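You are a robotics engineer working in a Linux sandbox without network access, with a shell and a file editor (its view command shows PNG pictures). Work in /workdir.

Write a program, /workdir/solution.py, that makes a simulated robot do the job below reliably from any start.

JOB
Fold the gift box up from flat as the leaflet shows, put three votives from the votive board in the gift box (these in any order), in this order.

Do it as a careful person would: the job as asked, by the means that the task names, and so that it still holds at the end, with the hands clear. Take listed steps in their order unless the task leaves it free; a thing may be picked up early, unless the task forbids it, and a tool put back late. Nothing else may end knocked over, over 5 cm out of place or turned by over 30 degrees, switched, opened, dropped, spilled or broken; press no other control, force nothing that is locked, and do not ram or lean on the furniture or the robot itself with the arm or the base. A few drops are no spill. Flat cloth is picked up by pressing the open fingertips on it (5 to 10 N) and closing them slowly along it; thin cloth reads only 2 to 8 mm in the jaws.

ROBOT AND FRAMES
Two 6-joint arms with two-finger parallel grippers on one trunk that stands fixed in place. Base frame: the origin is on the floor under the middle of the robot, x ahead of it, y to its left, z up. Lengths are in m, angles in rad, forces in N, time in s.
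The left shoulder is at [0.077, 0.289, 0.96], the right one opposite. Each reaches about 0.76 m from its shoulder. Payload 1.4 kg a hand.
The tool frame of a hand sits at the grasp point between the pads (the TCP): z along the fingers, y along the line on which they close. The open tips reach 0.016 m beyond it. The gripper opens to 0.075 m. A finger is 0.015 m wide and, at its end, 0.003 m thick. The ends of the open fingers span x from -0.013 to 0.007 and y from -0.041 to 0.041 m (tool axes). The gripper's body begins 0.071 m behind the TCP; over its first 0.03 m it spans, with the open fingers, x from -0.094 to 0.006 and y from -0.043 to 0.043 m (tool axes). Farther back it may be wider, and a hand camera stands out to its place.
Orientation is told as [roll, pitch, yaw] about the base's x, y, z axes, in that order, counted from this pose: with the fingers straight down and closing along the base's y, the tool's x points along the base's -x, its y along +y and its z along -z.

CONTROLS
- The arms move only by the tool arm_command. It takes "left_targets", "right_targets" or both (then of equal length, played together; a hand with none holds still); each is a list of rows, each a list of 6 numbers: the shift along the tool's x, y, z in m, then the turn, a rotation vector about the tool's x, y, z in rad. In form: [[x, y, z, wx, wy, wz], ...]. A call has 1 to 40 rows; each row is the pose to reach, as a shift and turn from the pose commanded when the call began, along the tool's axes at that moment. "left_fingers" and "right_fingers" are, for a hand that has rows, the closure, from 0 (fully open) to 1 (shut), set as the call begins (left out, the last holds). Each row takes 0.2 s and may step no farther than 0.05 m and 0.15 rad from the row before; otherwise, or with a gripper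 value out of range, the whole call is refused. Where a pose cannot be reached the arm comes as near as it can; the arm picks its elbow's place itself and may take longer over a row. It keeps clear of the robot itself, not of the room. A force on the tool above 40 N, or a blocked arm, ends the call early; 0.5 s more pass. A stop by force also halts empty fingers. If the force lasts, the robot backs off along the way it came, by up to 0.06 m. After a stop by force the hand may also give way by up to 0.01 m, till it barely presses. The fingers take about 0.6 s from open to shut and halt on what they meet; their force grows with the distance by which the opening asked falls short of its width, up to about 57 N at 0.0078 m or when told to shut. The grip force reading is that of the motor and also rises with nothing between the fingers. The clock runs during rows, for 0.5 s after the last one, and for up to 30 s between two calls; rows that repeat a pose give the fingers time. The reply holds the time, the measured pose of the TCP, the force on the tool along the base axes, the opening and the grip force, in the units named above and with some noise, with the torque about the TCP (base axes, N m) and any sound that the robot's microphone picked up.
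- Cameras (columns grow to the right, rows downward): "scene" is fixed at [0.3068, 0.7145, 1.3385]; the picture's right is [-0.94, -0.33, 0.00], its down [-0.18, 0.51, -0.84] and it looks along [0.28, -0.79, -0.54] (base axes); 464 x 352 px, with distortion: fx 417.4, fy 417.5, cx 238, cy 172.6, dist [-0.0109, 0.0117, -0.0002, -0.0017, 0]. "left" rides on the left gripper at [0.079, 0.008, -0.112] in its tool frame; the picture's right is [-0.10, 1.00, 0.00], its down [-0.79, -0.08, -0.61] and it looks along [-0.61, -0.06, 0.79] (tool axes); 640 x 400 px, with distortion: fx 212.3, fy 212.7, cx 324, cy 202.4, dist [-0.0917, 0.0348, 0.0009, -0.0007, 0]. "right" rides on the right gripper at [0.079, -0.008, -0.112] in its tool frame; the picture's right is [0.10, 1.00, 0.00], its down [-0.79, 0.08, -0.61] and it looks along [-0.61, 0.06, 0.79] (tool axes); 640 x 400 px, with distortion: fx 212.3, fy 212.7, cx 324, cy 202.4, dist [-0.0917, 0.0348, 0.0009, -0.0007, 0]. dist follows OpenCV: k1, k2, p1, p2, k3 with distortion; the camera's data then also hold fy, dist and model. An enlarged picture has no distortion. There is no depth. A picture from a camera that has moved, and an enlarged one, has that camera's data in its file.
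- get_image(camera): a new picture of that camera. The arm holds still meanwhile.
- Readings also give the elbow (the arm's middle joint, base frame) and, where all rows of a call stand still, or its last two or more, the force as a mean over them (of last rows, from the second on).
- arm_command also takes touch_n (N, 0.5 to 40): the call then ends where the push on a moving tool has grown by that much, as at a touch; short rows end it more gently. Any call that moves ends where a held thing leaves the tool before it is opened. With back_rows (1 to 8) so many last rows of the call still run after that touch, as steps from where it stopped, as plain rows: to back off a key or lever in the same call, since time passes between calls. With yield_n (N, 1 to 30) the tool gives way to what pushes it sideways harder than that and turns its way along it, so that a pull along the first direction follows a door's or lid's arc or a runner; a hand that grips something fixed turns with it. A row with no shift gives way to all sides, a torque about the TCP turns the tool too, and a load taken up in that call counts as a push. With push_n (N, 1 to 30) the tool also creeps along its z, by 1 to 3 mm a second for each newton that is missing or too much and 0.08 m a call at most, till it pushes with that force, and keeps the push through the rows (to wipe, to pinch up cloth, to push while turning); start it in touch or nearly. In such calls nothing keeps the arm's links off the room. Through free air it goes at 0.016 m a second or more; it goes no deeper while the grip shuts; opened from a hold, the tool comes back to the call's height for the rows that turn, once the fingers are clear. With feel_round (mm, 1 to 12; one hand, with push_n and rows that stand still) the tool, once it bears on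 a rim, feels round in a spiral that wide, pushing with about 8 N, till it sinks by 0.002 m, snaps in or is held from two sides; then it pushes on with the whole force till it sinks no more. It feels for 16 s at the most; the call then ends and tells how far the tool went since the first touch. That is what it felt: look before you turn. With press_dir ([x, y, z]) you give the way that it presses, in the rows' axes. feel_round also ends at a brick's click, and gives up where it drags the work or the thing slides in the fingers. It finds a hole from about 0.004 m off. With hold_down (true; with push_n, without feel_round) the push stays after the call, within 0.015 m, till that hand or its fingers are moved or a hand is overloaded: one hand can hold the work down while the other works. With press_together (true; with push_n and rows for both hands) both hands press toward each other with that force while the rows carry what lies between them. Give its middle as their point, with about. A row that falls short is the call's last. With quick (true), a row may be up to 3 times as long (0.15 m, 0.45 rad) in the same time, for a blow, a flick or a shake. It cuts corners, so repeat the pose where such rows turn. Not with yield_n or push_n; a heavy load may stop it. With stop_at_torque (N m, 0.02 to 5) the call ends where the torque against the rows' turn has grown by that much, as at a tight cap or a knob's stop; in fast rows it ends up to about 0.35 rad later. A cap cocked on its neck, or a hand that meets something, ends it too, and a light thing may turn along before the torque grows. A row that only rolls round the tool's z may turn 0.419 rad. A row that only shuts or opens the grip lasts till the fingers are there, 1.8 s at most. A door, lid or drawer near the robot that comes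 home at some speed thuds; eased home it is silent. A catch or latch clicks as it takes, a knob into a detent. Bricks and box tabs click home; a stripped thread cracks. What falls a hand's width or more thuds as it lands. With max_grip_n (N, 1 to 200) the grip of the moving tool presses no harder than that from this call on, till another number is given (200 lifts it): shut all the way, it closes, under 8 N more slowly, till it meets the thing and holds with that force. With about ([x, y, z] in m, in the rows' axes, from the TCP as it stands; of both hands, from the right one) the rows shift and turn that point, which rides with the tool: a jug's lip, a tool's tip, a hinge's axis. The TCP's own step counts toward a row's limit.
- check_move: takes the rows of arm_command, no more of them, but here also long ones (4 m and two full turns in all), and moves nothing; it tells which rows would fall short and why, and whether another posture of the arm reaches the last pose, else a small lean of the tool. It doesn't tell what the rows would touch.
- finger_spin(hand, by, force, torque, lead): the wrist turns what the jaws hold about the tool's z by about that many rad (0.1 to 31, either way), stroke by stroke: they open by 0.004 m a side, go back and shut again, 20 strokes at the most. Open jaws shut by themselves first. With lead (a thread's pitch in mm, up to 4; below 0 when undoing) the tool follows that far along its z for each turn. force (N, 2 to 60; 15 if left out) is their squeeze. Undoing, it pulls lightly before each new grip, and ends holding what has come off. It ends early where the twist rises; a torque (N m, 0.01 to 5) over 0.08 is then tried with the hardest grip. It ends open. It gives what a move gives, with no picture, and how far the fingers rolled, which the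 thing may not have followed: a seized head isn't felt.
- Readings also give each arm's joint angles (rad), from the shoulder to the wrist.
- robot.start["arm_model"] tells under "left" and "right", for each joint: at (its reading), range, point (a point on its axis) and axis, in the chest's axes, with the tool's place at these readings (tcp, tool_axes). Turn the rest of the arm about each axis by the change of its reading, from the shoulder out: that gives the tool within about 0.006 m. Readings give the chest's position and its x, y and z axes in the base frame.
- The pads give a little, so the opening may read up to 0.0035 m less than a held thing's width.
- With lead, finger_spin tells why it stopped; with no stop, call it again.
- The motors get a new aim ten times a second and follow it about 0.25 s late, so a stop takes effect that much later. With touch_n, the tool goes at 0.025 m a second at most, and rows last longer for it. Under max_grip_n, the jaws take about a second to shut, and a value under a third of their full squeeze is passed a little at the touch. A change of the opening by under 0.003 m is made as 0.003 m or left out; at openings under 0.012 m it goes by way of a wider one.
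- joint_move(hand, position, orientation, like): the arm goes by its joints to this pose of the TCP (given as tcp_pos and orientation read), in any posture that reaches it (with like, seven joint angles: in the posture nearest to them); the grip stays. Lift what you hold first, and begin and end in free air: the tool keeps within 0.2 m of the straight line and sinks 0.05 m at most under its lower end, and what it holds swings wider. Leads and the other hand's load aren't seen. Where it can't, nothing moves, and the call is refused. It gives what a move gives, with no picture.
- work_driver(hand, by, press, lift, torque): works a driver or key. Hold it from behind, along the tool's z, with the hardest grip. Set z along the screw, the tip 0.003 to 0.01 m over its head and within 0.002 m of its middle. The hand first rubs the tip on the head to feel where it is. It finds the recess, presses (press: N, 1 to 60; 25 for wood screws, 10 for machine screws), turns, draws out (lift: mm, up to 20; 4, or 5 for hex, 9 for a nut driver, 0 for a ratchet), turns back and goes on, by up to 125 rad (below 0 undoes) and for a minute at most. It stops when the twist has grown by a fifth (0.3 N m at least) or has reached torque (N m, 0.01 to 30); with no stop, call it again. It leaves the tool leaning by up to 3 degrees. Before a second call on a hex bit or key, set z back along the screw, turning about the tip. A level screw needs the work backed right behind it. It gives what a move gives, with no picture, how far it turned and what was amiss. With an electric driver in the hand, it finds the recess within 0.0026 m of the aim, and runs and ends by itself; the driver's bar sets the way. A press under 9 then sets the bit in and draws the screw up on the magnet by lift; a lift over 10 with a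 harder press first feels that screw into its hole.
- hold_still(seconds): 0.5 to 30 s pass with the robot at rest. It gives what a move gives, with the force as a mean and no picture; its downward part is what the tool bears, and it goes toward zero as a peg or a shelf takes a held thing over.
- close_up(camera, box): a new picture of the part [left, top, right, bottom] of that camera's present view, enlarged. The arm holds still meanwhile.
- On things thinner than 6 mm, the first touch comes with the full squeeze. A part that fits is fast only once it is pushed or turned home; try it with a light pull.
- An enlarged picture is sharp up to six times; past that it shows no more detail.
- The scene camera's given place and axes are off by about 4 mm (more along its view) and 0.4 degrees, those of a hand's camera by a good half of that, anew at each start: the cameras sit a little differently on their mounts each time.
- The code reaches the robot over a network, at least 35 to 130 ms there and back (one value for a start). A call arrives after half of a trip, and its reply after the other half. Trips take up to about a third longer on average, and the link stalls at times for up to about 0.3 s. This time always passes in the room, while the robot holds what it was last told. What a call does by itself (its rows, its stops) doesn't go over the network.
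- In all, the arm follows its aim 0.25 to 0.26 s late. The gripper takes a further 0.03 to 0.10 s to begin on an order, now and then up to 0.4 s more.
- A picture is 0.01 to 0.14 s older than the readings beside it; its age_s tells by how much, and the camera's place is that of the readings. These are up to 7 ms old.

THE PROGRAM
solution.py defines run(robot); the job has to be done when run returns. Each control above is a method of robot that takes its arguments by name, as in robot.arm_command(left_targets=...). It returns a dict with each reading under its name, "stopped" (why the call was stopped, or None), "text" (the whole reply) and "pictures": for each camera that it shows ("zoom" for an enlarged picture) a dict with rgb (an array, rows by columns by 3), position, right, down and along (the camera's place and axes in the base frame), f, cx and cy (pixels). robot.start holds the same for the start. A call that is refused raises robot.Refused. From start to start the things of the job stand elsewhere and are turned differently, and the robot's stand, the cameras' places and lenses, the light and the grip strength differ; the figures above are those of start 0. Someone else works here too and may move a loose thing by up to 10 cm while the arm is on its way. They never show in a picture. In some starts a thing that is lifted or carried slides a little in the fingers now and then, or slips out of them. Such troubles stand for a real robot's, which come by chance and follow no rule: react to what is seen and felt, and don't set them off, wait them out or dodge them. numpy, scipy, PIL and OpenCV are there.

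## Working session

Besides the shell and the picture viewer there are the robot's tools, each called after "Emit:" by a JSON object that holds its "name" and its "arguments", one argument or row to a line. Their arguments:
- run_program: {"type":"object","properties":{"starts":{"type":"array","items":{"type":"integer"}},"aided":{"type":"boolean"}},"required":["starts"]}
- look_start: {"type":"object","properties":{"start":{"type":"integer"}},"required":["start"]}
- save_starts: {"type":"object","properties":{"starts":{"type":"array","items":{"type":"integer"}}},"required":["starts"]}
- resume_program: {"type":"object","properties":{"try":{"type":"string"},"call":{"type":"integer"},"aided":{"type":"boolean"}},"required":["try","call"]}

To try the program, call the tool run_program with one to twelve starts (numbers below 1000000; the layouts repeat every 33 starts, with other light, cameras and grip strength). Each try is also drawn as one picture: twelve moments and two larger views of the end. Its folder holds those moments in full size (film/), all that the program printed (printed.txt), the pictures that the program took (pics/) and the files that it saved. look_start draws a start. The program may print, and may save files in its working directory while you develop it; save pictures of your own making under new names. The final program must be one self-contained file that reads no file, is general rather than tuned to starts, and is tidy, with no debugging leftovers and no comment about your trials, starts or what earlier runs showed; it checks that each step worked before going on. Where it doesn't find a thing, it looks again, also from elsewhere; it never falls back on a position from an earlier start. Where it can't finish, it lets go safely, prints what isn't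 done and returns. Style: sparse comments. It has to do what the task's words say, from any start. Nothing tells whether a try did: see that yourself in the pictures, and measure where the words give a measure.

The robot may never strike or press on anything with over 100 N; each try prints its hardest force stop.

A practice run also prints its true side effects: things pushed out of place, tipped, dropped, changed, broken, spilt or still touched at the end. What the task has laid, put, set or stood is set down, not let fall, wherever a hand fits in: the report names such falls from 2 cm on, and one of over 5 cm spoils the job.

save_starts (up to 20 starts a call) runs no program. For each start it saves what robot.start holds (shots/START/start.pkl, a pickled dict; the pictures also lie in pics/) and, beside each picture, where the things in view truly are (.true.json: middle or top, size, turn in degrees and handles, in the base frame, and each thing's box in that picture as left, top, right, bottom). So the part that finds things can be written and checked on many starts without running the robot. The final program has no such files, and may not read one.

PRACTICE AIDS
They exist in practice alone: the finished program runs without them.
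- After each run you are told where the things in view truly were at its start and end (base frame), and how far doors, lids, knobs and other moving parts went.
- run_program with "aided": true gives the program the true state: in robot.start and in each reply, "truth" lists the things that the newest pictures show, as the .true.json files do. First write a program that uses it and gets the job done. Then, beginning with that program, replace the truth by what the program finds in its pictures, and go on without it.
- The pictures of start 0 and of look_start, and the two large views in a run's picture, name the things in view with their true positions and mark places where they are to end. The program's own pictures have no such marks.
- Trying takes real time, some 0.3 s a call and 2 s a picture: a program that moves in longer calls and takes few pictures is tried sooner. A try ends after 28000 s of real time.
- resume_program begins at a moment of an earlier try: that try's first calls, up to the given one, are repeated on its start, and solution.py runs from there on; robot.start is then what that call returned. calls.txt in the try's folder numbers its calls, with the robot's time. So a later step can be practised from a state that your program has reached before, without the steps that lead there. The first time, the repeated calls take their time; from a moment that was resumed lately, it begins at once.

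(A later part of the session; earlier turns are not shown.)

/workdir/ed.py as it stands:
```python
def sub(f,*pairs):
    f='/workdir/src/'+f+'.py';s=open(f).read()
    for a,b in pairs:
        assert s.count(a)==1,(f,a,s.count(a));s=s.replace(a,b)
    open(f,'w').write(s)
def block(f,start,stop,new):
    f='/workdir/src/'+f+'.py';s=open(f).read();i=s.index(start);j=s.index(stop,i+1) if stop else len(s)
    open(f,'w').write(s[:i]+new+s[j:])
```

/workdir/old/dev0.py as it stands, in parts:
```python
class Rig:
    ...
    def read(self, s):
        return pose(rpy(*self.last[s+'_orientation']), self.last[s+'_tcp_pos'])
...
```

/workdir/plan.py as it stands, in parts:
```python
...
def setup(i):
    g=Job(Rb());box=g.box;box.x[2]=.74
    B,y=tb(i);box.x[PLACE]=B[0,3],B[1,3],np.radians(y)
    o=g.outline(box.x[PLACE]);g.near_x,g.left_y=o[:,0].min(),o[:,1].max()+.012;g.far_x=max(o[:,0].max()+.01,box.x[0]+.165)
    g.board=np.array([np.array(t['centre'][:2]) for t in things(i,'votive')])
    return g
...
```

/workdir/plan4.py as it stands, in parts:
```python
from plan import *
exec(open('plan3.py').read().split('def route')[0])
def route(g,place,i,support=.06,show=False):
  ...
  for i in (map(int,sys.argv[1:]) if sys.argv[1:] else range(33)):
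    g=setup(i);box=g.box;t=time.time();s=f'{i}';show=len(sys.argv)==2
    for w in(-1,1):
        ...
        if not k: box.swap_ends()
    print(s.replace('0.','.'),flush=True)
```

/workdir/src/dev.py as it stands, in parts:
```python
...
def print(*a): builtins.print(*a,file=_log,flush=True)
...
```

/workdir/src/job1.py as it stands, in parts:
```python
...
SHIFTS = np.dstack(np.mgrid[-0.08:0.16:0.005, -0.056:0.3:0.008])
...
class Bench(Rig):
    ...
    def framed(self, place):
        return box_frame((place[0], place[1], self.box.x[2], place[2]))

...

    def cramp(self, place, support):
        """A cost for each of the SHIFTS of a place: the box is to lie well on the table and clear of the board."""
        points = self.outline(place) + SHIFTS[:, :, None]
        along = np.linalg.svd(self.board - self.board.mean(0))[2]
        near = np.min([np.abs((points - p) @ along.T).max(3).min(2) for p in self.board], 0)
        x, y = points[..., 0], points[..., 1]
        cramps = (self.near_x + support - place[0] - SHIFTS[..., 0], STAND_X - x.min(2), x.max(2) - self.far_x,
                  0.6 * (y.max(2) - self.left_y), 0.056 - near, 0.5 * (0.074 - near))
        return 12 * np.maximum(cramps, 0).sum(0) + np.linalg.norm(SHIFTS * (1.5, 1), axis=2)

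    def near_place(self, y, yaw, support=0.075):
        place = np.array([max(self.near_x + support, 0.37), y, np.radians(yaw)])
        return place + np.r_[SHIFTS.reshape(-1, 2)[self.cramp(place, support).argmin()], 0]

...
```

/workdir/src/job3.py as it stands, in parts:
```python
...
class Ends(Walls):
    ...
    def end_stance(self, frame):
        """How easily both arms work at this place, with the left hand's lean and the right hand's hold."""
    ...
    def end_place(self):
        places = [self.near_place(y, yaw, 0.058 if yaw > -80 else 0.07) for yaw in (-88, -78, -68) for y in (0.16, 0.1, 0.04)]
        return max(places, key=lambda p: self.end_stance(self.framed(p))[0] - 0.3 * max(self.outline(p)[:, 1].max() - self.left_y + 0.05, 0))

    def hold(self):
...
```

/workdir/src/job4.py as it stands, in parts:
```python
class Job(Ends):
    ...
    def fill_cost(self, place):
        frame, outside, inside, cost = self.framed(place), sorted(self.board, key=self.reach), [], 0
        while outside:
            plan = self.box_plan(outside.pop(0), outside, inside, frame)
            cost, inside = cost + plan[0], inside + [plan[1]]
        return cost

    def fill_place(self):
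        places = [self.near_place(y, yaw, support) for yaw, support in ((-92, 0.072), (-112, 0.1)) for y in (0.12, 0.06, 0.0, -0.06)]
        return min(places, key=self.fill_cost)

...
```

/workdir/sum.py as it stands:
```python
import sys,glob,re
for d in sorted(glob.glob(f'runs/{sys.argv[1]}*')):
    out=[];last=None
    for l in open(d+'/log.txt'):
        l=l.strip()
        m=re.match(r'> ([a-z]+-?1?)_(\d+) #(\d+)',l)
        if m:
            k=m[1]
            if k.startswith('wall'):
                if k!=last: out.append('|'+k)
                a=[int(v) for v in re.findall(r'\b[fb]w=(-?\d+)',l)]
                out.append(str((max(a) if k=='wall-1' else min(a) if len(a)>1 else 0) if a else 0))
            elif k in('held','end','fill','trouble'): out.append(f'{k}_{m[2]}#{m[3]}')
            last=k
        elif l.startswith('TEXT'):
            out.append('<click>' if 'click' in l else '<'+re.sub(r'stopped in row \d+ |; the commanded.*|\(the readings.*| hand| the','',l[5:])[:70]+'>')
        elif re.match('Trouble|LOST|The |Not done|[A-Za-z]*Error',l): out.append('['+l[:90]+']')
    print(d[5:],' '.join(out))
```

Emit:
{"name": "run_program", "arguments": {
  "starts": [66,72,88,73,71,94],
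  "aided": true
}}

```text
start 66: the program ran to its end; ended at 896 s after 541 calls; force stops 0; side effects: none; picture: runs/089_start66/film.png
truly, at the start (base frame, m): gift box middle [0.524, 0.099, 0.741], turned -117.0 degrees; votive middle [0.525, -0.219, 0.769], turned -80.0 degrees; gift box inside top [0.528, 0.097, 0.743], turned -117.0 degrees; votive middle [0.611, -0.204, 0.769], turned -80.0 degrees; votive middle [0.696, -0.188, 0.769], turned -80.0 degrees; gift box right front ear middle [0.395, 0.024, 0.741], turned to 0.0 degrees (shut 90.0, open 0.0); gift box front wall middle [0.45, 0.137, 0.741], turned to -0.0 degrees (shut 90.0, open 0.0); gift box right outer wall middle [0.466, -0.017, 0.741], turned to 0.0 degrees (shut 90.0, open 0.0); gift box right wall top middle [0.452, -0.044, 0.741], turned to -0.0 degrees (shut 90.0, open 0.0); gift box right inner wall middle [0.439, -0.07, 0.741], turned to -0.0 degrees (shut 90.0, open 0.0); gift box left front ear middle [0.507, 0.247, 0.741], turned to -0.0 degrees (shut 90.0, open 0.0); gift box right back ear middle [0.541, -0.049, 0.741], turned to 0.0 degrees (shut 90.0, open 0.0); gift box back wall middle [0.598, 0.062, 0.741], turned to -0.0 degrees (shut 90.0, open 0.0); gift box left outer wall middle [0.582, 0.215, 0.741], turned to 0.0 degrees (shut 90.0, open 0.0); votive board middle [0.611, -0.204, 0.743], turned -80.0 degrees; gift box left wall top middle [0.596, 0.242, 0.741], turned to -0.0 degrees (shut 90.0, open 0.0)
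truly, at the end (base frame, m): gift box middle [0.444, -0.004, 0.741], turned 88.0 degrees; votive middle [0.444, 0.062, 0.766], turned -1.0 degrees; gift box inside top [0.44, -0.004, 0.743], turned 88.0 degrees; votive middle [0.442, 0.005, 0.766], turned -6.0 degrees; votive middle [0.438, -0.065, 0.766], turned -12.0 degrees; gift box left wall top middle [0.44, -0.104, 0.795], turned to 88.7 degrees (shut 90.0, open 0.0); gift box left outer wall middle [0.44, -0.108, 0.768], turned to 89.5 degrees (shut 90.0, open 0.0); gift box left inner wall middle [0.441, -0.1, 0.769], turned to 90.6 degrees (shut 90.0, open 0.0); gift box right wall top middle [0.448, 0.096, 0.795], turned to 88.6 degrees (shut 90.0, open 0.0); gift box back wall middle [0.388, -0.002, 0.768], turned to 90.5 degrees (shut 90.0, open 0.0); gift box right outer wall middle [0.448, 0.099, 0.768], turned to 89.5 degrees (shut 90.0, open 0.0); votive board middle [0.611, -0.204, 0.743], turned -80.0 degrees; gift box right inner wall middle [0.448, 0.092, 0.769], turned to 90.7 degrees (shut 90.0, open 0.0); mailing box middle [0.662, 0.519, 0.762], turned -83.0 degrees; gift box front wall middle [0.501, -0.006, 0.768], turned to 90.2 degrees (shut 90.0, open 0.0)
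truly, parts that move: gift box right front ear turns from 90 (shut) to 0 (open) degrees: 0 at the start, -73.8 to 165.8 on the way, 89.5 at the end; gift box front wall turns from 90 (shut) to 0 (open) degrees: -0 at the start, -0 to 162.5 on the way, 90.2 at the end; gift box right outer wall turns from 90 (shut) to 0 (open) degrees: 0 at the start, -6.8 to 90.5 on the way, 89.5 at the end; gift box right wall top turns from 90 (shut) to 0 (open) degrees: -0 at the start, -0 to 98.6 on the way, 88.6 at the end; gift box right inner wall turns from 90 (shut) to 0 (open) degrees: -0 at the start, -0 to 110.5 on the way, 90.7 at the end; gift box left front ear turns from 90 (shut) to 0 (open) degrees: -0 at the start, -73.8 to 172 on the way, 89.5 at the end; gift box right back ear turns from 90 (shut) to 0 (open) degrees: 0 at the start, -43.1 to 165.8 on the way, 89.5 at the end; gift box back wall turns from 90 (shut) to 0 (open) degrees: -0 at the start, -0 to 153.8 on the way, 90.5 at the end

start 72: the program ran to its end; ended at 919 s after 584 calls; force stops 1, the hardest at 40 N; side effects: none; picture: runs/089_start72/film.png
truly, at the start (base frame, m): gift box middle [0.519, 0.256, 0.741], turned -68.0 degrees; votive middle [0.492, -0.139, 0.769], turned -148.0 degrees; gift box inside top [0.522, 0.258, 0.743], turned -68.0 degrees; votive middle [0.539, -0.212, 0.769], turned -148.0 degrees; votive middle [0.445, -0.065, 0.769], turned -148.0 degrees; gift box front wall middle [0.442, 0.225, 0.741], turned to -0.0 degrees (shut 90.0, open 0.0); gift box left front ear middle [0.396, 0.34, 0.741], turned to -0.0 degrees (shut 90.0, open 0.0); gift box right front ear middle [0.49, 0.11, 0.741], turned to 0.0 degrees (shut 90.0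, open 0.0); gift box left outer wall middle [0.469, 0.376, 0.741], turned to 0.0 degrees (shut 90.0, open 0.0); gift box left wall top middle [0.458, 0.404, 0.741], turned to -0.0 degrees (shut 90.0, open 0.0); gift box right outer wall middle [0.568, 0.136, 0.741], turned to 0.0 degrees (shut 90.0, open 0.0); gift box left inner wall middle [0.447, 0.431, 0.741], turned to -0.0 degrees (shut 90.0, open 0.0); gift box right wall top middle [0.579, 0.108, 0.741], turned to -0.0 degrees (shut 90.0, open 0.0); gift box back wall middle [0.596, 0.288, 0.741], turned to -0.0 degrees (shut 90.0, open 0.0); gift box right inner wall middle [0.591, 0.081, 0.741], turned to -0.0 degrees (shut 90.0, open 0.0); gift box left back ear middle [0.547, 0.403, 0.741], turned to 0.0 degrees (shut 90.0, open 0.0)
truly, at the end (base frame, m): gift box middle [0.448, 0.133, 0.741], turned 88.0 degrees; votive middle [0.443, 0.181, 0.766], turned -157.0 degrees; gift box inside top [0.444, 0.133, 0.743], turned 88.0 degrees; votive middle [0.446, 0.119, 0.766], turned -90.0 degrees; votive middle [0.447, 0.069, 0.766], turned -69.0 degrees; gift box right wall top middle [0.452, 0.233, 0.795], turned to 88.6 degrees (shut 90.0, open 0.0); gift box right outer wall middle [0.452, 0.236, 0.768], turned to 89.5 degrees (shut 90.0, open 0.0); gift box right inner wall middle [0.452, 0.229, 0.769], turned to 90.6 degrees (shut 90.0, open 0.0); gift box back wall middle [0.392, 0.135, 0.768], turned to 90.3 degrees (shut 90.0, open 0.0); votive board middle [0.492, -0.139, 0.743], turned -148.0 degrees; gift box front wall middle [0.504, 0.131, 0.768], turned to 90.6 degrees (shut 90.0, open 0.0); mailing box middle [0.602, 0.615, 0.762], turned 6.0 degrees; gift box left wall top middle [0.445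, 0.033, 0.795], turned to 88.4 degrees (shut 90.0, open 0.0)
truly, parts that move: gift box front wall turns from 90 (shut) to 0 (open) degrees: -0 at the start, -0 to 163.1 on the way, 90.6 at the end; gift box left front ear turns from 90 (shut) to 0 (open) degrees: -0 at the start, -77.5 to 172 on the way, 89.5 at the end; gift box right front ear turns from 90 (shut) to 0 (open) degrees: 0 at the start, -77.5 to 172 on the way, 89.5 at the end; gift box left outer wall turns from 90 (shut) to 0 (open) degrees: 0 at the start, -0.7 to 90.6 on the way, 89.5 at the end; gift box left wall top turns from 90 (shut) to 0 (open) degrees: -0 at the start, -0 to 99.8 on the way, 88.4 at the end; gift box right outer wall turns from 90 (shut) to 0 (open) degrees: 0 at the start, -5 to 90.5 on the way, 89.5 at the end; gift box left inner wall turns from 90 (shut) to 0 (open) degrees: -0 at the start, -0 to 110.3 on the way, 90.8 at the end; gift box right wall top turns from 90 (shut) to 0 (open) degrees: -0 at the start, -0 to 100.1 on the way, 88.6 at the end

start 88: the program ran to its end; ended at 1002 s after 601 calls; force stops 2, the hardest at 40 N; side effects: none; picture: runs/089_start88/film.png
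truly, at the start (base frame, m): gift box middle [0.503, 0.07, 0.741], turned -107.0 degrees; votive middle [0.587, -0.235, 0.769], turned 96.0 degrees; gift box inside top [0.507, 0.069, 0.743], turned -107.0 degrees; votive middle [0.414, -0.252, 0.769], turned 96.0 degrees; votive middle [0.501, -0.244, 0.769], turned 96.0 degrees; gift box right front ear middle [0.389, -0.026, 0.741], turned to -0.0 degrees (shut 90.0, open 0.0); gift box front wall middle [0.423, 0.094, 0.741], turned to -0.0 degrees (shut 90.0, open 0.0); gift box right outer wall middle [0.466, -0.055, 0.741], turned to 0.0 degrees (shut 90.0, open 0.0); gift box right wall top middle [0.457, -0.083, 0.741], turned to -0.0 degrees (shut 90.0, open 0.0); gift box right inner wall middle [0.449, -0.111, 0.741], turned to -0.0 degrees (shut 90.0, open 0.0); gift box left front ear middle [0.46, 0.213, 0.741], turned to -0.0 degrees (shut 90.0, open 0.0); gift box right back ear middle [0.545, -0.073, 0.741], turned to -0.0 degrees (shut 90.0, open 0.0); gift box left outer wall middle [0.54, 0.195, 0.741], turned to 0.0 degrees (shut 90.0, open 0.0); gift box back wall middle [0.583, 0.046, 0.741], turned to -0.0 degrees (shut 90.0, open 0.0); gift box left wall top middle [0.549, 0.223, 0.741], turned to -0.0 degrees (shut 90.0, open 0.0); gift box left inner wall middle [0.557, 0.251, 0.741], turned to -0.0 degrees (shut 90.0, open 0.0)
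truly, at the end (base frame, m): gift box middle [0.431, -0.011, 0.741], turned 86.0 degrees; votive middle [0.433, 0.052, 0.766], turned 177.0 degrees; votive middle [0.433, -0.003, 0.766], turned 172.0 degrees; votive middle [0.422, -0.054, 0.766], turned -177.0 degrees; mailing box middle [0.54, 0.468, 0.762], turned -103.0 degrees; gift box left wall top middle [0.424, -0.111, 0.795], turned to 90.4 degrees (shut 90.0, open 0.0); votive board middle [0.501, -0.244, 0.743], turned 96.0 degrees; gift box left outer wall middle [0.424, -0.114, 0.768], turned to 89.5 degrees (shut 90.0, open 0.0); gift box left inner wall middle [0.425, -0.107, 0.768], turned to 88.8 degrees (shut 90.0, open 0.0); gift box right wall top middle [0.438, 0.089, 0.795], turned to 89.1 degrees (shut 90.0, open 0.0); gift box right outer wall middle [0.438, 0.092, 0.768], turned to 89.5 degrees (shut 90.0, open 0.0); gift box back wall middle [0.375, -0.007, 0.768], turned to 90.4 degrees (shut 90.0, open 0.0); gift box right inner wall middle [0.437, 0.085, 0.769], turned to 90.2 degrees (shut 90.0, open 0.0); gift box front wall middle [0.488, -0.015, 0.768], turned to 89.4 degrees (shut 90.0, open 0.0)
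truly, parts that move: gift box right front ear turns from 90 (shut) to 0 (open) degrees: -0 at the start, -61.5 to 156.3 on the way, 89.5 at the end; gift box front wall turns from 90 (shut) to 0 (open) degrees: -0 at the start, -0 to 159.2 on the way, 89.4 at the end; gift box right outer wall turns from 90 (shut) to 0 (open) degrees: 0 at the start, -4.3 to 90.5 on the way, 89.5 at the end; gift box right wall top turns from 90 (shut) to 0 (open) degrees: -0 at the start, -0 to 99 on the way, 89.1 at the end; gift box right inner wall turns from 90 (shut) to 0 (open) degrees: -0 at the start, -0 to 110.3 on the way, 90.2 at the end; gift box left front ear turns from 90 (shut) to 0 (open) degrees: -0 at the start, -61.5 to 166 on the way, 89.5 at the end; gift box right back ear turns from 90 (shut) to 0 (open) degrees: -0 at the start, -42.9 to 167 on the way, 89.5 at the end; gift box left outer wall turns from 90 (shut) to 0 (open) degrees: 0 at the start, -1.9 to 90.5 on the way, 89.5 at the end

start 73: the program ran to its end; ended at 952 s after 575 calls; force stops 0; side effects: none; picture: runs/089_start73/film.png
truly, at the start (base frame, m): gift box middle [0.503, 0.246, 0.741], turned -104.0 degrees; votive middle [0.504, -0.045, 0.769], turned -15.0 degrees; gift box inside top [0.507, 0.245, 0.743], turned -104.0 degrees; votive middle [0.481, -0.129, 0.769], turned -15.0 degrees; votive middle [0.458, -0.212, 0.769], turned -15.0 degrees; gift box right front ear middle [0.393, 0.145, 0.741], turned to -0.0 degrees (shut 90.0, open 0.0); gift box front wall middle [0.422, 0.266, 0.741], turned to -0.0 degrees (shut 90.0, open 0.0); gift box right outer wall middle [0.471, 0.12, 0.741], turned to 0.0 degrees (shut 90.0, open 0.0);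 gift box right wall top middle [0.464, 0.091, 0.741], turned to -0.0 degrees (shut 90.0, open 0.0); gift box right inner wall middle [0.456, 0.063, 0.741], turned to -0.0 degrees (shut 90.0, open 0.0); gift box left front ear middle [0.454, 0.387, 0.741], turned to -0.0 degrees (shut 90.0, open 0.0); gift box right back ear middle [0.551, 0.105, 0.741], turned to -0.0 degrees (shut 90.0, open 0.0); gift box back wall middle [0.583, 0.226, 0.741], turned to -0.0 degrees (shut 90.0, open 0.0); gift box left outer wall middle [0.534, 0.372, 0.741], turned to 0.0 degrees (shut 90.0, open 0.0); votive board middle [0.481, -0.129, 0.743], turned -15.0 degrees; gift box left wall top middle [0.542, 0.401, 0.741], turned to -0.0 degrees (shut 90.0, open 0.0)
truly, at the end (base frame, m): gift box middle [0.461, 0.144, 0.741], turned 89.0 degrees; votive middle [0.457, 0.203, 0.766], turned 23.0 degrees; gift box inside top [0.457, 0.144, 0.743], turned 89.0 degrees; votive middle [0.461, 0.148, 0.766], turned 12.0 degrees; votive middle [0.463, 0.09, 0.766], turned 30.0 degrees; gift box right wall top middle [0.462, 0.245, 0.795], turned to 88.5 degrees (shut 90.0, open 0.0); gift box right outer wall middle [0.462, 0.248, 0.768], turned to 89.5 degrees (shut 90.0, open 0.0); gift box right inner wall middle [0.462, 0.241, 0.769], turned to 90.7 degrees (shut 90.0, open 0.0); votive board middle [0.481, -0.129, 0.743], turned -15.0 degrees; gift box back wall middle [0.405, 0.145, 0.768], turned to 90.5 degrees (shut 90.0, open 0.0); gift box front wall middle [0.517, 0.144, 0.768], turned to 90.6 degrees (shut 90.0, open 0.0); mailing box middle [0.59, 0.628, 0.762], turned 162.0 degrees; gift box left wall top middle [0.46, 0.044, 0.795], turned to 87.1 degrees (shut 90.0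, open 0.0)
truly, parts that move: gift box right front ear turns from 90 (shut) to 0 (open) degrees: -0 at the start, -69.3 to 169.9 on the way, 89.5 at the end; gift box front wall turns from 90 (shut) to 0 (open) degrees: -0 at the start, -0 to 161.4 on the way, 90.6 at the end; gift box right outer wall turns from 90 (shut) to 0 (open) degrees: 0 at the start, -8 to 90.5 on the way, 89.5 at the end; gift box right wall top turns from 90 (shut) to 0 (open) degrees: -0 at the start, -0 to 100.2 on the way, 88.5 at the end; gift box right inner wall turns from 90 (shut) to 0 (open) degrees: -0 at the start, -0 to 109.8 on the way, 90.7 at the end; gift box left front ear turns from 90 (shut) to 0 (open) degrees: -0 at the start, -69.3 to 172 on the way, 89.5 at the end; gift box right back ear turns from 90 (shut) to 0 (open) degrees: -0 at the start, -53.3 to 172 on the way, 89.5 at the end; gift box back wall turns from 90 (shut) to 0 (open) degrees: -0 at the start, -0 to 156.8 on the way, 90.5 at the end

start 71: the program ran to its end; ended at 942 s after 589 calls; force stops 0; side effects: fb board was pushed out of place; picture: runs/089_start71/film.png
truly, at the start (base frame, m): gift box middle [0.501, 0.304, 0.741], turned 82.0 degrees; votive middle [0.585, 0.003, 0.769], turned -177.0 degrees; gift box inside top [0.497, 0.305, 0.743], turned 82.0 degrees; votive middle [0.589, -0.084, 0.769], turned -177.0 degrees; votive middle [0.593, -0.171, 0.769], turned -177.0 degrees; gift box left back ear middle [0.402, 0.193, 0.741], turned to 0.0 degrees (shut 90.0, open 0.0); gift box left wall top middle [0.478, 0.146, 0.741], turned to -0.0 degrees (shut 90.0, open 0.0); gift box left inner wall middle [0.474, 0.117, 0.741], turned to -0.0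 degrees (shut 90.0, open 0.0); gift box left outer wall middle [0.482, 0.176, 0.741], turned to 0.0 degrees (shut 90.0, open 0.0); gift box back wall middle [0.419, 0.316, 0.741], turned to -0.0 degrees (shut 90.0, open 0.0); gift box left front ear middle [0.564, 0.169, 0.741], turned to -0.0 degrees (shut 90.0, open 0.0); gift box right back ear middle [0.438, 0.439, 0.741], turned to -0.0 degrees (shut 90.0, open 0.0); gift box front wall middle [0.583, 0.292, 0.741], turned to -0.0 degrees (shut 90.0, open 0.0)
truly, at the end (base frame, m): gift box middle [0.452, -0.003, 0.741], turned -93.0 degrees; votive middle [0.453, 0.055, 0.766], turned -62.0 degrees; gift box inside top [0.456, -0.003, 0.743], turned -93.0 degrees; votive middle [0.451, -0.005, 0.766], turned -57.0 degrees; votive middle [0.444, -0.065, 0.766], turned -42.0 degrees; gift box right wall top middle [0.447, -0.103, 0.795], turned to 88.7 degrees (shut 90.0, open 0.0); gift box right outer wall middle [0.447, -0.106, 0.768], turned to 89.5 degrees (shut 90.0, open 0.0); gift box right inner wall middle [0.447, -0.099, 0.769], turned to 90.5 degrees (shut 90.0, open 0.0); votive board middle [0.581, -0.29, 0.743], turned -140.0 degrees; gift box left wall top middle [0.456, 0.098, 0.795], turned to 88.5 degrees (shut 90.0, open 0.0); mailing box middle [0.545, 0.664, 0.762], turned 164.0 degrees; gift box left outer wall middle [0.456, 0.101, 0.768], turned to 89.5 degrees (shut 90.0, open 0.0); gift box front wall middle [0.395, 0.0, 0.768], turned to 90.2 degrees (shut 90.0, open 0.0); gift box left inner wall middle [0.456, 0.094, 0.769], turned to 90.7 degrees (shut 90.0, open 0.0)
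truly, parts that move: gift box left back ear turns from 90 (shut) to 0 (open) degrees: 0 at the start, -59.9 to 172 on the way, 89.5 at the end; gift box left wall top turns from 90 (shut) to 0 (open) degrees: -0 at the start, -0 to 100.1 on the way, 88.5 at the end; gift box left inner wall turns from 90 (shut) to 0 (open) degrees: -0 at the start, -0 to 110 on the way, 90.7 at the end; gift box left outer wall turns from 90 (shut) to 0 (open) degrees: 0 at the start, -5.8 to 90.5 on the way, 89.5 at the end; gift box back wall turns from 90 (shut) to 0 (open) degrees: -0 at the start, -0 to 158.8 on the way, 90.6 at the end; gift box left front ear turns from 90 (shut) to 0 (open) degrees: -0 at the start, -33.7 to 171.3 on the way, 89.5 at the end; gift box right back ear turns from 90 (shut) to 0 (open) degrees: -0 at the start, -59.9 to 171.4 on the way, 89.5 at the end; gift box front wall turns from 90 (shut) to 0 (open) degrees: -0 at the start, -0 to 151.2 on the way, 90.2 at the end

start 94: the program ran to its end; ended at 1050 s after 672 calls; force stops 1, the hardest at 40 N; side effects: none; picture: runs/089_start94/film.png
truly, at the start (base frame, m): gift box middle [0.516, 0.168, 0.741], turned 122.0 degrees; votive middle [0.7, -0.109, 0.769], turned -81.0 degrees; gift box inside top [0.512, 0.166, 0.743], turned 122.0 degrees; votive middle [0.528, -0.137, 0.769], turned -81.0 degrees; votive middle [0.614, -0.123, 0.769], turned -81.0 degrees; gift box right back ear middle [0.38, 0.229, 0.741], turned to 0.0 degrees (shut 90.0, open 0.0); gift box back wall middle [0.446, 0.123, 0.741], turned to -0.0 degrees (shut 90.0, open 0.0); gift box right outer wall middle [0.446, 0.278, 0.741], turned to 0.0 degrees (shut 90.0, open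 0.0); gift box right wall top middle [0.43, 0.303, 0.741], turned to -0.0 degrees (shut 90.0, open 0.0); gift box right inner wall middle [0.415, 0.328, 0.741], turned to -0.0 degrees (shut 90.0, open 0.0); gift box left back ear middle [0.513, 0.019, 0.741], turned to 0.0 degrees (shut 90.0, open 0.0); gift box right front ear middle [0.518, 0.317, 0.741], turned to 0.0 degrees (shut 90.0, open 0.0); gift box front wall middle [0.586, 0.212, 0.741], turned to -0.0 degrees (shut 90.0, open 0.0); gift box left outer wall middle [0.585, 0.058, 0.741], turned to 0.0 degrees (shut 90.0, open 0.0); gift box left wall top middle [0.601, 0.033, 0.742], turned to -0.0 degrees (shut 90.0, open 0.0); gift box left inner wall middle [0.617, 0.008, 0.742], turned to -0.0 degrees (shut 90.0, open 0.0)
truly, at the end (base frame, m): gift box middle [0.423, 0.057, 0.741], turned -92.0 degrees; votive middle [0.423, 0.117, 0.766], turned -6.0 degrees; votive middle [0.418, 0.059, 0.766], turned -8.0 degrees; votive middle [0.419, 0.005, 0.766], turned -11.0 degrees; gift box left wall top middle [0.427, 0.157, 0.795], turned to 89.6 degrees (shut 90.0, open 0.0); gift box left outer wall middle [0.427, 0.16, 0.768], turned to 89.5 degrees (shut 90.0, open 0.0); gift box left inner wall middle [0.427, 0.153, 0.769], turned to 89.6 degrees (shut 90.0, open 0.0); gift box right wall top middle [0.419, -0.043, 0.795], turned to 88.0 degrees (shut 90.0, open 0.0); gift box right outer wall middle [0.418, -0.047, 0.768], turned to 89.5 degrees (shut 90.0, open 0.0); mailing box middle [0.614, 0.59, 0.762], turned 149.0 degrees; gift box front wall middle [0.366, 0.059, 0.768], turned to 90.5 degrees (shut 90.0, open 0.0)
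truly, parts that move: gift box right back ear turns from 90 (shut) to 0 (open) degrees: 0 at the start, -61 to 172 on the way, 89.5 at the end; gift box back wall turns from 90 (shut) to 0 (open) degrees: -0 at the start, -0 to 159.1 on the way, 89.4 at the end; gift box right outer wall turns from 90 (shut) to 0 (open) degrees: 0 at the start, 0 to 90.5 on the way, 89.5 at the end; gift box right wall top turns from 90 (shut) to 0 (open) degrees: -0 at the start, -0.1 to 99.9 on the way, 88 at the end; gift box right inner wall turns from 90 (shut) to 0 (open) degrees: -0 at the start, -0.1 to 109.4 on the way, 91.2 at the end; gift box left back ear turns from 90 (shut) to 0 (open) degrees: 0 at the start, -61 to 172 on the way, 89.5 at the end; gift box right front ear turns from 90 (shut) to 0 (open) degrees: 0 at the start, -39.7 to 166.2 on the way, 89.5 at the end; gift box front wall turns from 90 (shut) to 0 (open) degrees: -0 at the start, -0 to 152.8 on the way, 90.5 at the end
```

```bash
cd /workdir && python3 sum.py 089; grep -n "carry\|^> \|Trouble\|TEXT\|votives\|carried" runs/089_start71/log.txt | cut -c1-170 | sed -n '1p;8,42p'
```

```text
089_start66 |wall-1 15 24 29 60 78 89 |wall1 13 21 27 58 84 held_1#256 <click> end_1#326 held_2#357 <click> end_2#432 fill_1#455 fill_2#482 fill_3#512 fill_4#539 [The box is folded and holds three votives.]
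089_start71 |wall-1 14 22 28 32 57 77 87 |wall1 13 23 28 33 60 83 held_1#289 <click> end_1#369 held_2#399 <click> end_2#481 fill_1#503 fill_2#530 fill_3#557 fill_4#587 [The box is folded and holds three votives.]
089_start72 |wall-1 14 23 30 34 61 79 91 |wall1 14 23 29 <(left): force on tool passed its limit at 40 N > 33 59 85 held_1#288 [LOST HOLD 2.2 0.008368732784013289] <click> end_1#379 held_2#410 <click> end_2#481 fill_1#503 fill_2#528 fill_3#555 fill_4#582 [The box is folded and holds three votives.]
089_start73 |wall-1 15 22 27 32 61 78 89 |wall1 14 23 28 35 60 89 held_1#290 <click> end_1#372 held_2#394 <click> end_2#466 fill_1#489 fill_2#517 fill_3#544 fill_4#573 [The box is folded and holds three votives.]
089_start88 |wall-1 14 22 27 33 60 78 89 |wall1 13 20 25 <(left): force on tool passed its limit at 40 N > <(left): force on tool passed its limit at 40 N > 26 31 61 85 held_1#308 <click> end_1#382 held_2#413 <click> end_2#491 fill_1#513 fill_2#544 fill_3#572 fill_4#599 [The box is folded and holds three votives.]
089_start94 |wall-1 13 22 27 52 76 89 |wall1 0 5 4 5 <(left): force on tool passed its limit at 40 N > 5 10 19 24 29 59 85 held_1#372 <click> end_1#449 held_2#472 <click> end_2#540 fill_1#562 fill_2#585 fill_3#616 fill_4#644 fill_5#670 [The box is folded and holds three votives.]
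6:  votives [ 609 -187][ 16 -16   3] [600 -95][ 11 -11   3] [592  -3][ 7 -6  2]
83:> wall-1_7 #137 clicks 0 bw=87 lbe=-32 rbe=-32 box 0.451 0.306 85
84:  votives [ 598 -186][  5 -15   2] [590 -95][  1 -11   2] [582  -5][-3 -8  2]
85:carry -1 [ 0.    -0.058  0.036] [ 0.05  0.   -1.  ] 9 9 [ 0.445  0.26  -0.628]
86:   carried: +[0.1 -56.4 37.4] -[0.1 -59.0 37.3] al 0.3 w 2.6 N 21 F [-2  0  0] bw=89 lbe=-32 rbe=-32 box 0.450 0.262 143 t1
97:> wall1_1 #166 clicks 0 bw=89 fw=13 lbe=-32 rbe=-32 box 0.447 0.260 144
107:> wall1_2 #182 clicks 0 bw=89 fw=23 lbe=-32 rbe=-32 box 0.447 0.261 144
117:> wall1_3 #198 clicks 0 bw=89 fw=28 lbe=-32 rbe=-32 box 0.447 0.262 144
129:> wall1_4 #215 clicks 0 bw=89 fw=33 lbe=-32 rbe=-32 box 0.442 0.252 145
139:> wall1_5 #231 clicks 0 bw=89 fw=60 lbe=-32 rbe=-32 box 0.441 0.250 145
151:> wall1_6 #251 clicks 0 bw=89 fw=83 lbe=-32 lfe=-15 rbe=-32 rfe=-15 box 0.437 0.245 146
152:  votives [ 596 -180][ 3 -9  0] [589 -90][ 0 -6  1] [583   0][-2 -3  1]
153:carry -1 [ 0.    -0.058  0.036] [ 0.05  0.   -1.  ] 10 10 [ 0.433  0.024 -1.361]
154:   carried: +[0.7 -56.1 40.6] -[0.7 -58.7 40.6] al -0.2 w 2.6 N 26 F [-3  0  6] bw=89 fw=83 lbe=-32 lfe=-15 low=2 rbe=-32 rfe=-15 box 0.437 0.040 104 t2
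156:carry -1 [ 0.    -0.058  0.036] [ 0.05  0.   -1.  ] 1 1 [ 0.433  0.024 -1.361]
157:   carried: +[1.0 -56.3 37.5] -[1.0 -58.9 37.5] al 0.2 w 2.6 N 23 F [-5 -1  1] bw=88 fw=83 lbe=-32 lfe=-15 low=2 rbe=-32 rfe=-15 box 0.438 0.037 103 t2
166:> held_1 #289 clicks 0 bw=90 fw=83 lbe=-32 lfe=-15 rbe=-32 rfe=-15 box 0.439 0.038 103
183:> ears_1 #311 clicks 0 bw=90 fw=83 lbe=-32 lfe=-15 rbe=88 rfe=86 box 0.439 0.038 103
190:> flap_1 #325 clicks 0 bw=89 fw=83 lbe=-32 lfe=-15 rbe=88 riw=1 row=39 rwt=1 box 0.441 0.039 103
205:> rolled_1 #340 clicks 0 bw=90 fw=86 lbe=-32 lfe=-15 rbe=90 rfe=89 riw=60 row=89 rwt=98 box 0.441 0.039 103
214:  TEXT heard: click, click
219:> end_1 #369 clicks 2 lbe=-32 rbe=90 rfe=90 riw=90 row=89 rwt=89 box 0.441 0.039 103
220:  votives [ 651 -383][ 14 -28  -1] [ 590 -313][ 10 -24  -1] [ 531 -240][  7 -18  -1]
221:carry 1 [-0.055  0.058  0.036] [-0.05  0.   -1.  ] 9 24 [0.441 0.09  0.51 ]
222:   carried: +[-54.8 56.2 35.0] -[-54.8 58.5 35.0] al -0.2 w 2.3 N 24 F [ 0  0 -2] bw=90 fw=88 lbe=-32 lfe=-15 rbe=90 riw=90 row=90 rwt=89 box 0.440 0.092 29 t1
224:carry -1 [ 0.    -0.058  0.036] [ 0.05  0.   -1.  ] 15 15 [ 0.438  0.16  -1.361]
225:   carried: +[-0.1 -56.2 33.3] -[-0.1 -58.5 33.3] al -0.3 w 2.3 N 23 F [2 2 0] bw=90 fw=89 lbe=-32 lfe=-15 rbe=90 rfe=90 riw=90 row=90 rwt=89 box 0.440 0.157 -78 t1
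231:> held_2 #399 clicks 2 bw=90 fw=90 lbe=-32 lfe=-15 rbe=90 rfe=90 riw=90 row=90 rwt=89 box 0.439 0.154 -78
248:> ears_2 #421 clicks 2 bw=91 fw=90 lbe=89 lfe=88 rbe=90 rfe=90 riw=90 row=90 rwt=89 box 0.438 0.154 -78
255:> flap_2 #436 clicks 0 bw=91 fw=90 lfe=88 liw=1 low=39 lwt=1 rbe=90 rfe=90 riw=90 row=90 rwt=89 box 0.439 0.153 -77
270:> rolled_2 #451 clicks 0 fw=90 lbe=90 lfe=90 liw=61 low=89 lwt=98 rbe=90 rfe=90 riw=90 row=90 rwt=89 box 0.440 0.153 -77
280:  TEXT heard: click, click
285:> end_2 #481 clicks 2 bw=91 fw=90 lbe=90 lfe=90 liw=91 low=90 lwt=88 rwt=89 box 0.440 0.153 -77
286:  votives [ 653 -382][ 16 -26  -1] [ 591 -313][ 11 -24  -1] [ 531 -240][  6 -18  -1]
287:carry -1 [ 0.055 -0.058  0.036] [-0.31  0.   -0.95] 8 8 [ 0.452  0.    -1.606]
288:   carried: +[55.1 -58.8 34.3] -[55.1 -56.2 34.3] al 0.0 w 2.6 N 22 F [-2  3  0] bw=91 fw=90 lfe=90 liw=91 low=90 lwt=88 rbe=90 rfe=90 riw=90 row=90 rwt=89 box 0.451 
```

View /workdir/runs/089_start71/film.png

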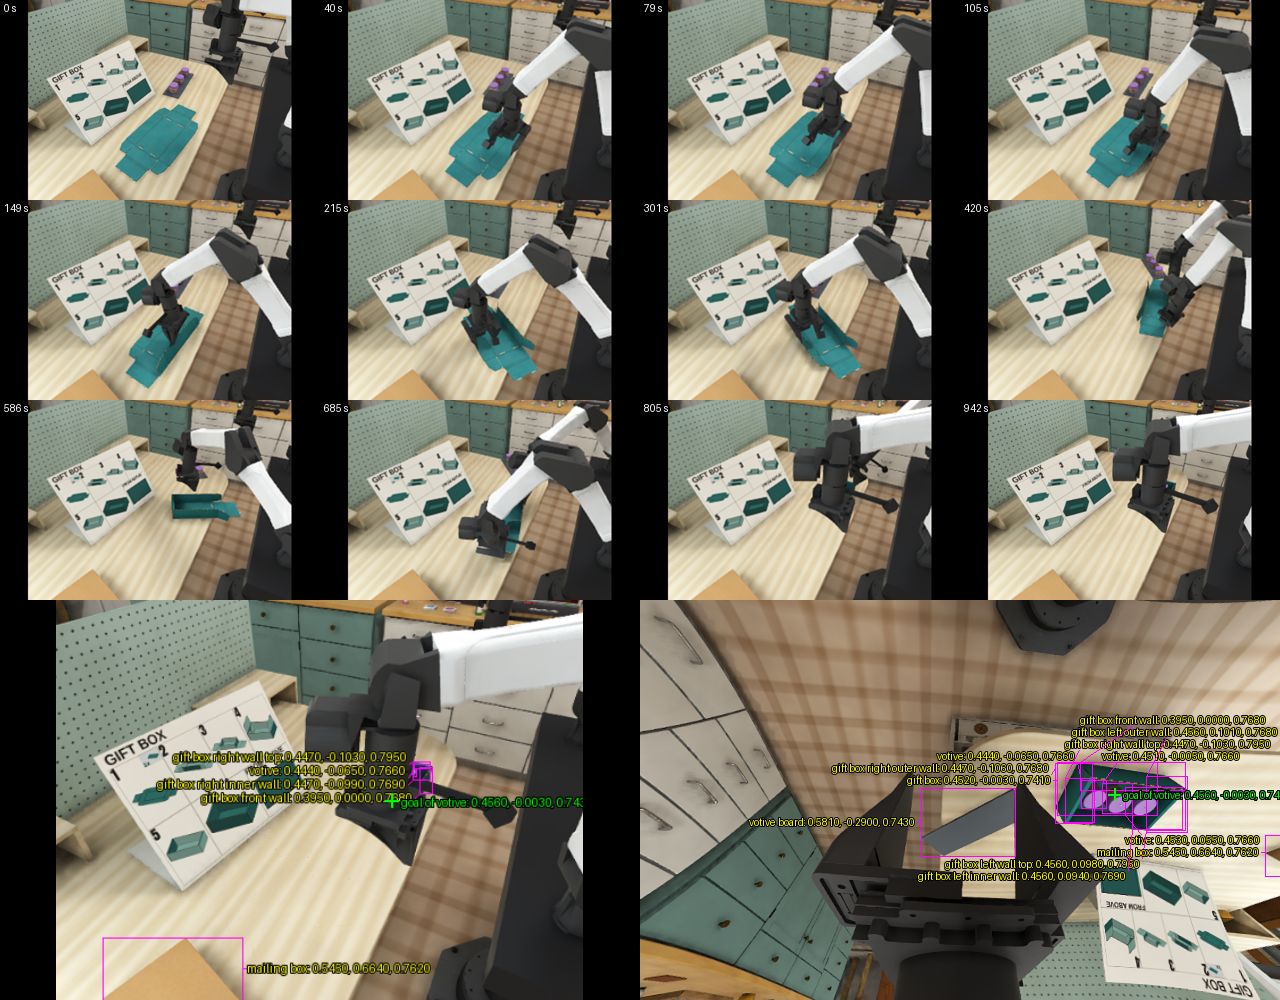

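```bash
cd /workdir && cat > /tmp/e.py <<'EOF'
import sys; sys.path.insert(0,'/workdir')
from ed import *
sub('job1',
('''    def cramp(self, place, support):
        """A cost for each of the SHIFTS of a place: the box is to lie well on the table and clear of the board."""
        points = self.outline(place) + SHIFTS[:, :, None]
        along = np.linalg.svd(self.board - self.board.mean(0))[2]
        near = np.min([np.abs((points - p) @ along.T).max(3).min(2) for p in self.board], 0)
        x, y = points[..., 0], points[..., 1]
''','''    def crowding(self, points):
        """By how much an outline comes too near the board."""
        along = np.linalg.svd(self.board - self.board.mean(0))[2]
        return np.maximum(0.074 - np.min([np.abs((points - p) @ along.T).max(-1).min(-1) for p in self.board], 0), 0)

    def cramp(self, place, support):
        """A cost for each of the SHIFTS of a place: the box is to lie well on the table and clear of the board."""
        points = self.outline(place) + SHIFTS[:, :, None]
        x, y, crowding = points[..., 0], points[..., 1], self.crowding(points)
'''),
("0.056 - near, 0.5 * (0.074 - near))","crowding - 0.018, 0.5 * crowding)"))
sub('job3',
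("""        places = [self.near_place(y, yaw, 0.058 if yaw > -80 else 0.07) for yaw in (-88, -78, -68) for y in (0.16, 0.1, 0.04)]
        return max(places, key=lambda p: self.end_stance(self.framed(p))[0] - 0.3 * max(self.outline(p)[:, 1].max() - self.left_y + 0.05, 0))
""","""        def merit(place):
            outline = self.outline(place)
            leftward = max(outline[:, 1].max() - self.left_y + 0.05, 0)
            return self.end_stance(self.framed(place))[0] - 0.3 * leftward - 25 * self.crowding(outline)

        return max((self.near_place(y, yaw, 0.058 if yaw > -80 else 0.07) for yaw in (-88, -78, -68) for y in (0.16, 0.1, 0.04)), key=merit)
"""))
sub('job4',
("""        frame, outside, inside, cost = self.framed(place), sorted(self.board, key=self.reach), [], 0
""","""        frame, outside, inside = self.framed(place), sorted(self.board, key=self.reach), []
        cost = 2000 * self.crowding(self.outline(place))
"""))
EOF
python3 /tmp/e.py
cat >> plan4.py <<'EOF'
EOF
python3 - <<'EOF'
s=open('/workdir/plan4.py').read()
s=s.replace("    g=setup(i);box=g.box;t","    g=setup(i);g.board=g.board+np.random.default_rng(int(os.environ.get('S',0))+i).normal(0,.004,(3,2))+np.random.default_rng(int(os.environ.get('S',0))+i+99).normal(0,.004,2);box=g.box;t").replace("from plan import *","from plan import *\nimport os")
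s=s.replace("    print(s.replace","    p=g.fill_place();s+=' F'+route(g,p,i,.06)+'%.0f'%g.fill_cost(p)\n    print(s.replace")
open('/workdir/plan4.py','w').write(s)
EOF
(python3 plan4.py $(seq 0 16) > /tmp/p1 & python3 plan4.py $(seq 17 32) > /tmp/p2; wait; cat /tmp/p1 /tmp/p2 | awk '{print}' | grep -E "\[-|\[[0-9]\]|\[1[0-7]\]|^5 |^6 |^7 |,M"); for s in 100 200 300; do S=$s python3 plan4.py 5 6 7; done
```

```text
5 stay1.32 (.44 .25 -36)[26]1.14 (.44 .26 -78)[24]2.1 (.44 .16 -78)[26]2.2 F(.45 .00 -92)[26]134
6 stay1.29 (.44 .21 -43)[59]1.13 (.45 .25 -78)[38]2.1 (.43 .16 -78)[36]2.2 F(.45 .15 -92)[53]154
7 (.44 .25 -104)1.41 (.43 .25 -43)[26]1.10 (.44 .25 -78)[32]2.1 (.44 .16 -88)[29]2.2 F(.45 .15 -92)[39]165
8 stay1.38 (.40 .16 -50)[41]1.23 (.39 .13 -78)[16]2.2 (.40 .10 -88)[15]2.2 F(.41 .06 -92)[47]116
10 stay1.27 (.43 .09 -50)[11]1.15 (.42 .10 -68)[28]2.2 (.42 .04 -68)[35]2.2 F(.44 -.00 -92)[37]83
17 stay1.30 (.37 .12 -50)[20]1.41 (.40 .12 -68)[33]2.2 (.37 .04 -88)[17]2.2 F(.37 .06 -92)[50]73
25 stay1.31 (.38 .14 -50)[14]1.32 (.38 .16 -68)[20]2.2 (.39 .10 -88)[24]2.2 F(.39 .06 -92)[31]73
29 stay1.28 (.45 .16 -50)[15]1.10 (.44 .14 -78)[26]2.2 (.44 .10 -78)[27]2.2 F(.46 .03 -92)[25]100
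32 stay1.35 (.37 .17 -50)[16]1.34 (.35 .17 -68)[28]2.2 (.37 .10 -88)[33]2.2 F(.37 .06 -92)[32]74
5 stay1.32 (.44 .25 -36)[32]1.14 (.44 .28 -78)[36]2.0 (.44 .04 -78)[5]2.2 F(.45 .00 -92)[29]124
6 stay1.29 (.44 .21 -43)[59]1.13 (.44 .24 -78)[32]2.1 (.43 .16 -78)[31]2.2 F(.45 .14 -92)[45]154
7 (.44 .25 -104)1.41 (.43 .25 -43)[22]1.10 (.44 .24 -78)[26]2.1 (.44 .16 -88)[21]2.2 F(.44 .14 -92)[31]154
5 stay1.32 (.44 .25 -36)[38]1.14 (.44 .28 -78)[36]2.0 (.44 .18 -78)[36]2.2 F(.45 .00 -92)[26]139
6 stay1.29 (.44 .21 -43)[59]1.13 (.44 .23 -78)[27]2.1 (.43 .16 -78)[24]2.2 F(.45 .13 -92)[33]137
7 (.44 .25 -104)1.41 (.43 .25 -43)[22]1.10 (.43 .24 -78)[26]2.1 (.44 .16 -88)[24]2.2 F(.44 .14 -92)[31]154
5 stay1.32 (.44 .25 -36)[26]1.14 (.45 .22 -88)[8]2.0 (.44 .16 -78)[26]2.2 F(.45 .00 -92)[25]124
6 stay1.29 (.44 .21 -43)[59]1.13 (.45 .24 -78)[29]2.1 (.43 .16 -78)[28]2.2 F(.45 .14 -92)[45]154
7 (.44 .25 -104)1.41 (.43 .25 -43)[26]1.10 (.44 .25 -78)[28]2.1 (.44 .16 -88)[24]2.2 F(.44 .15 -92)[39]154
```

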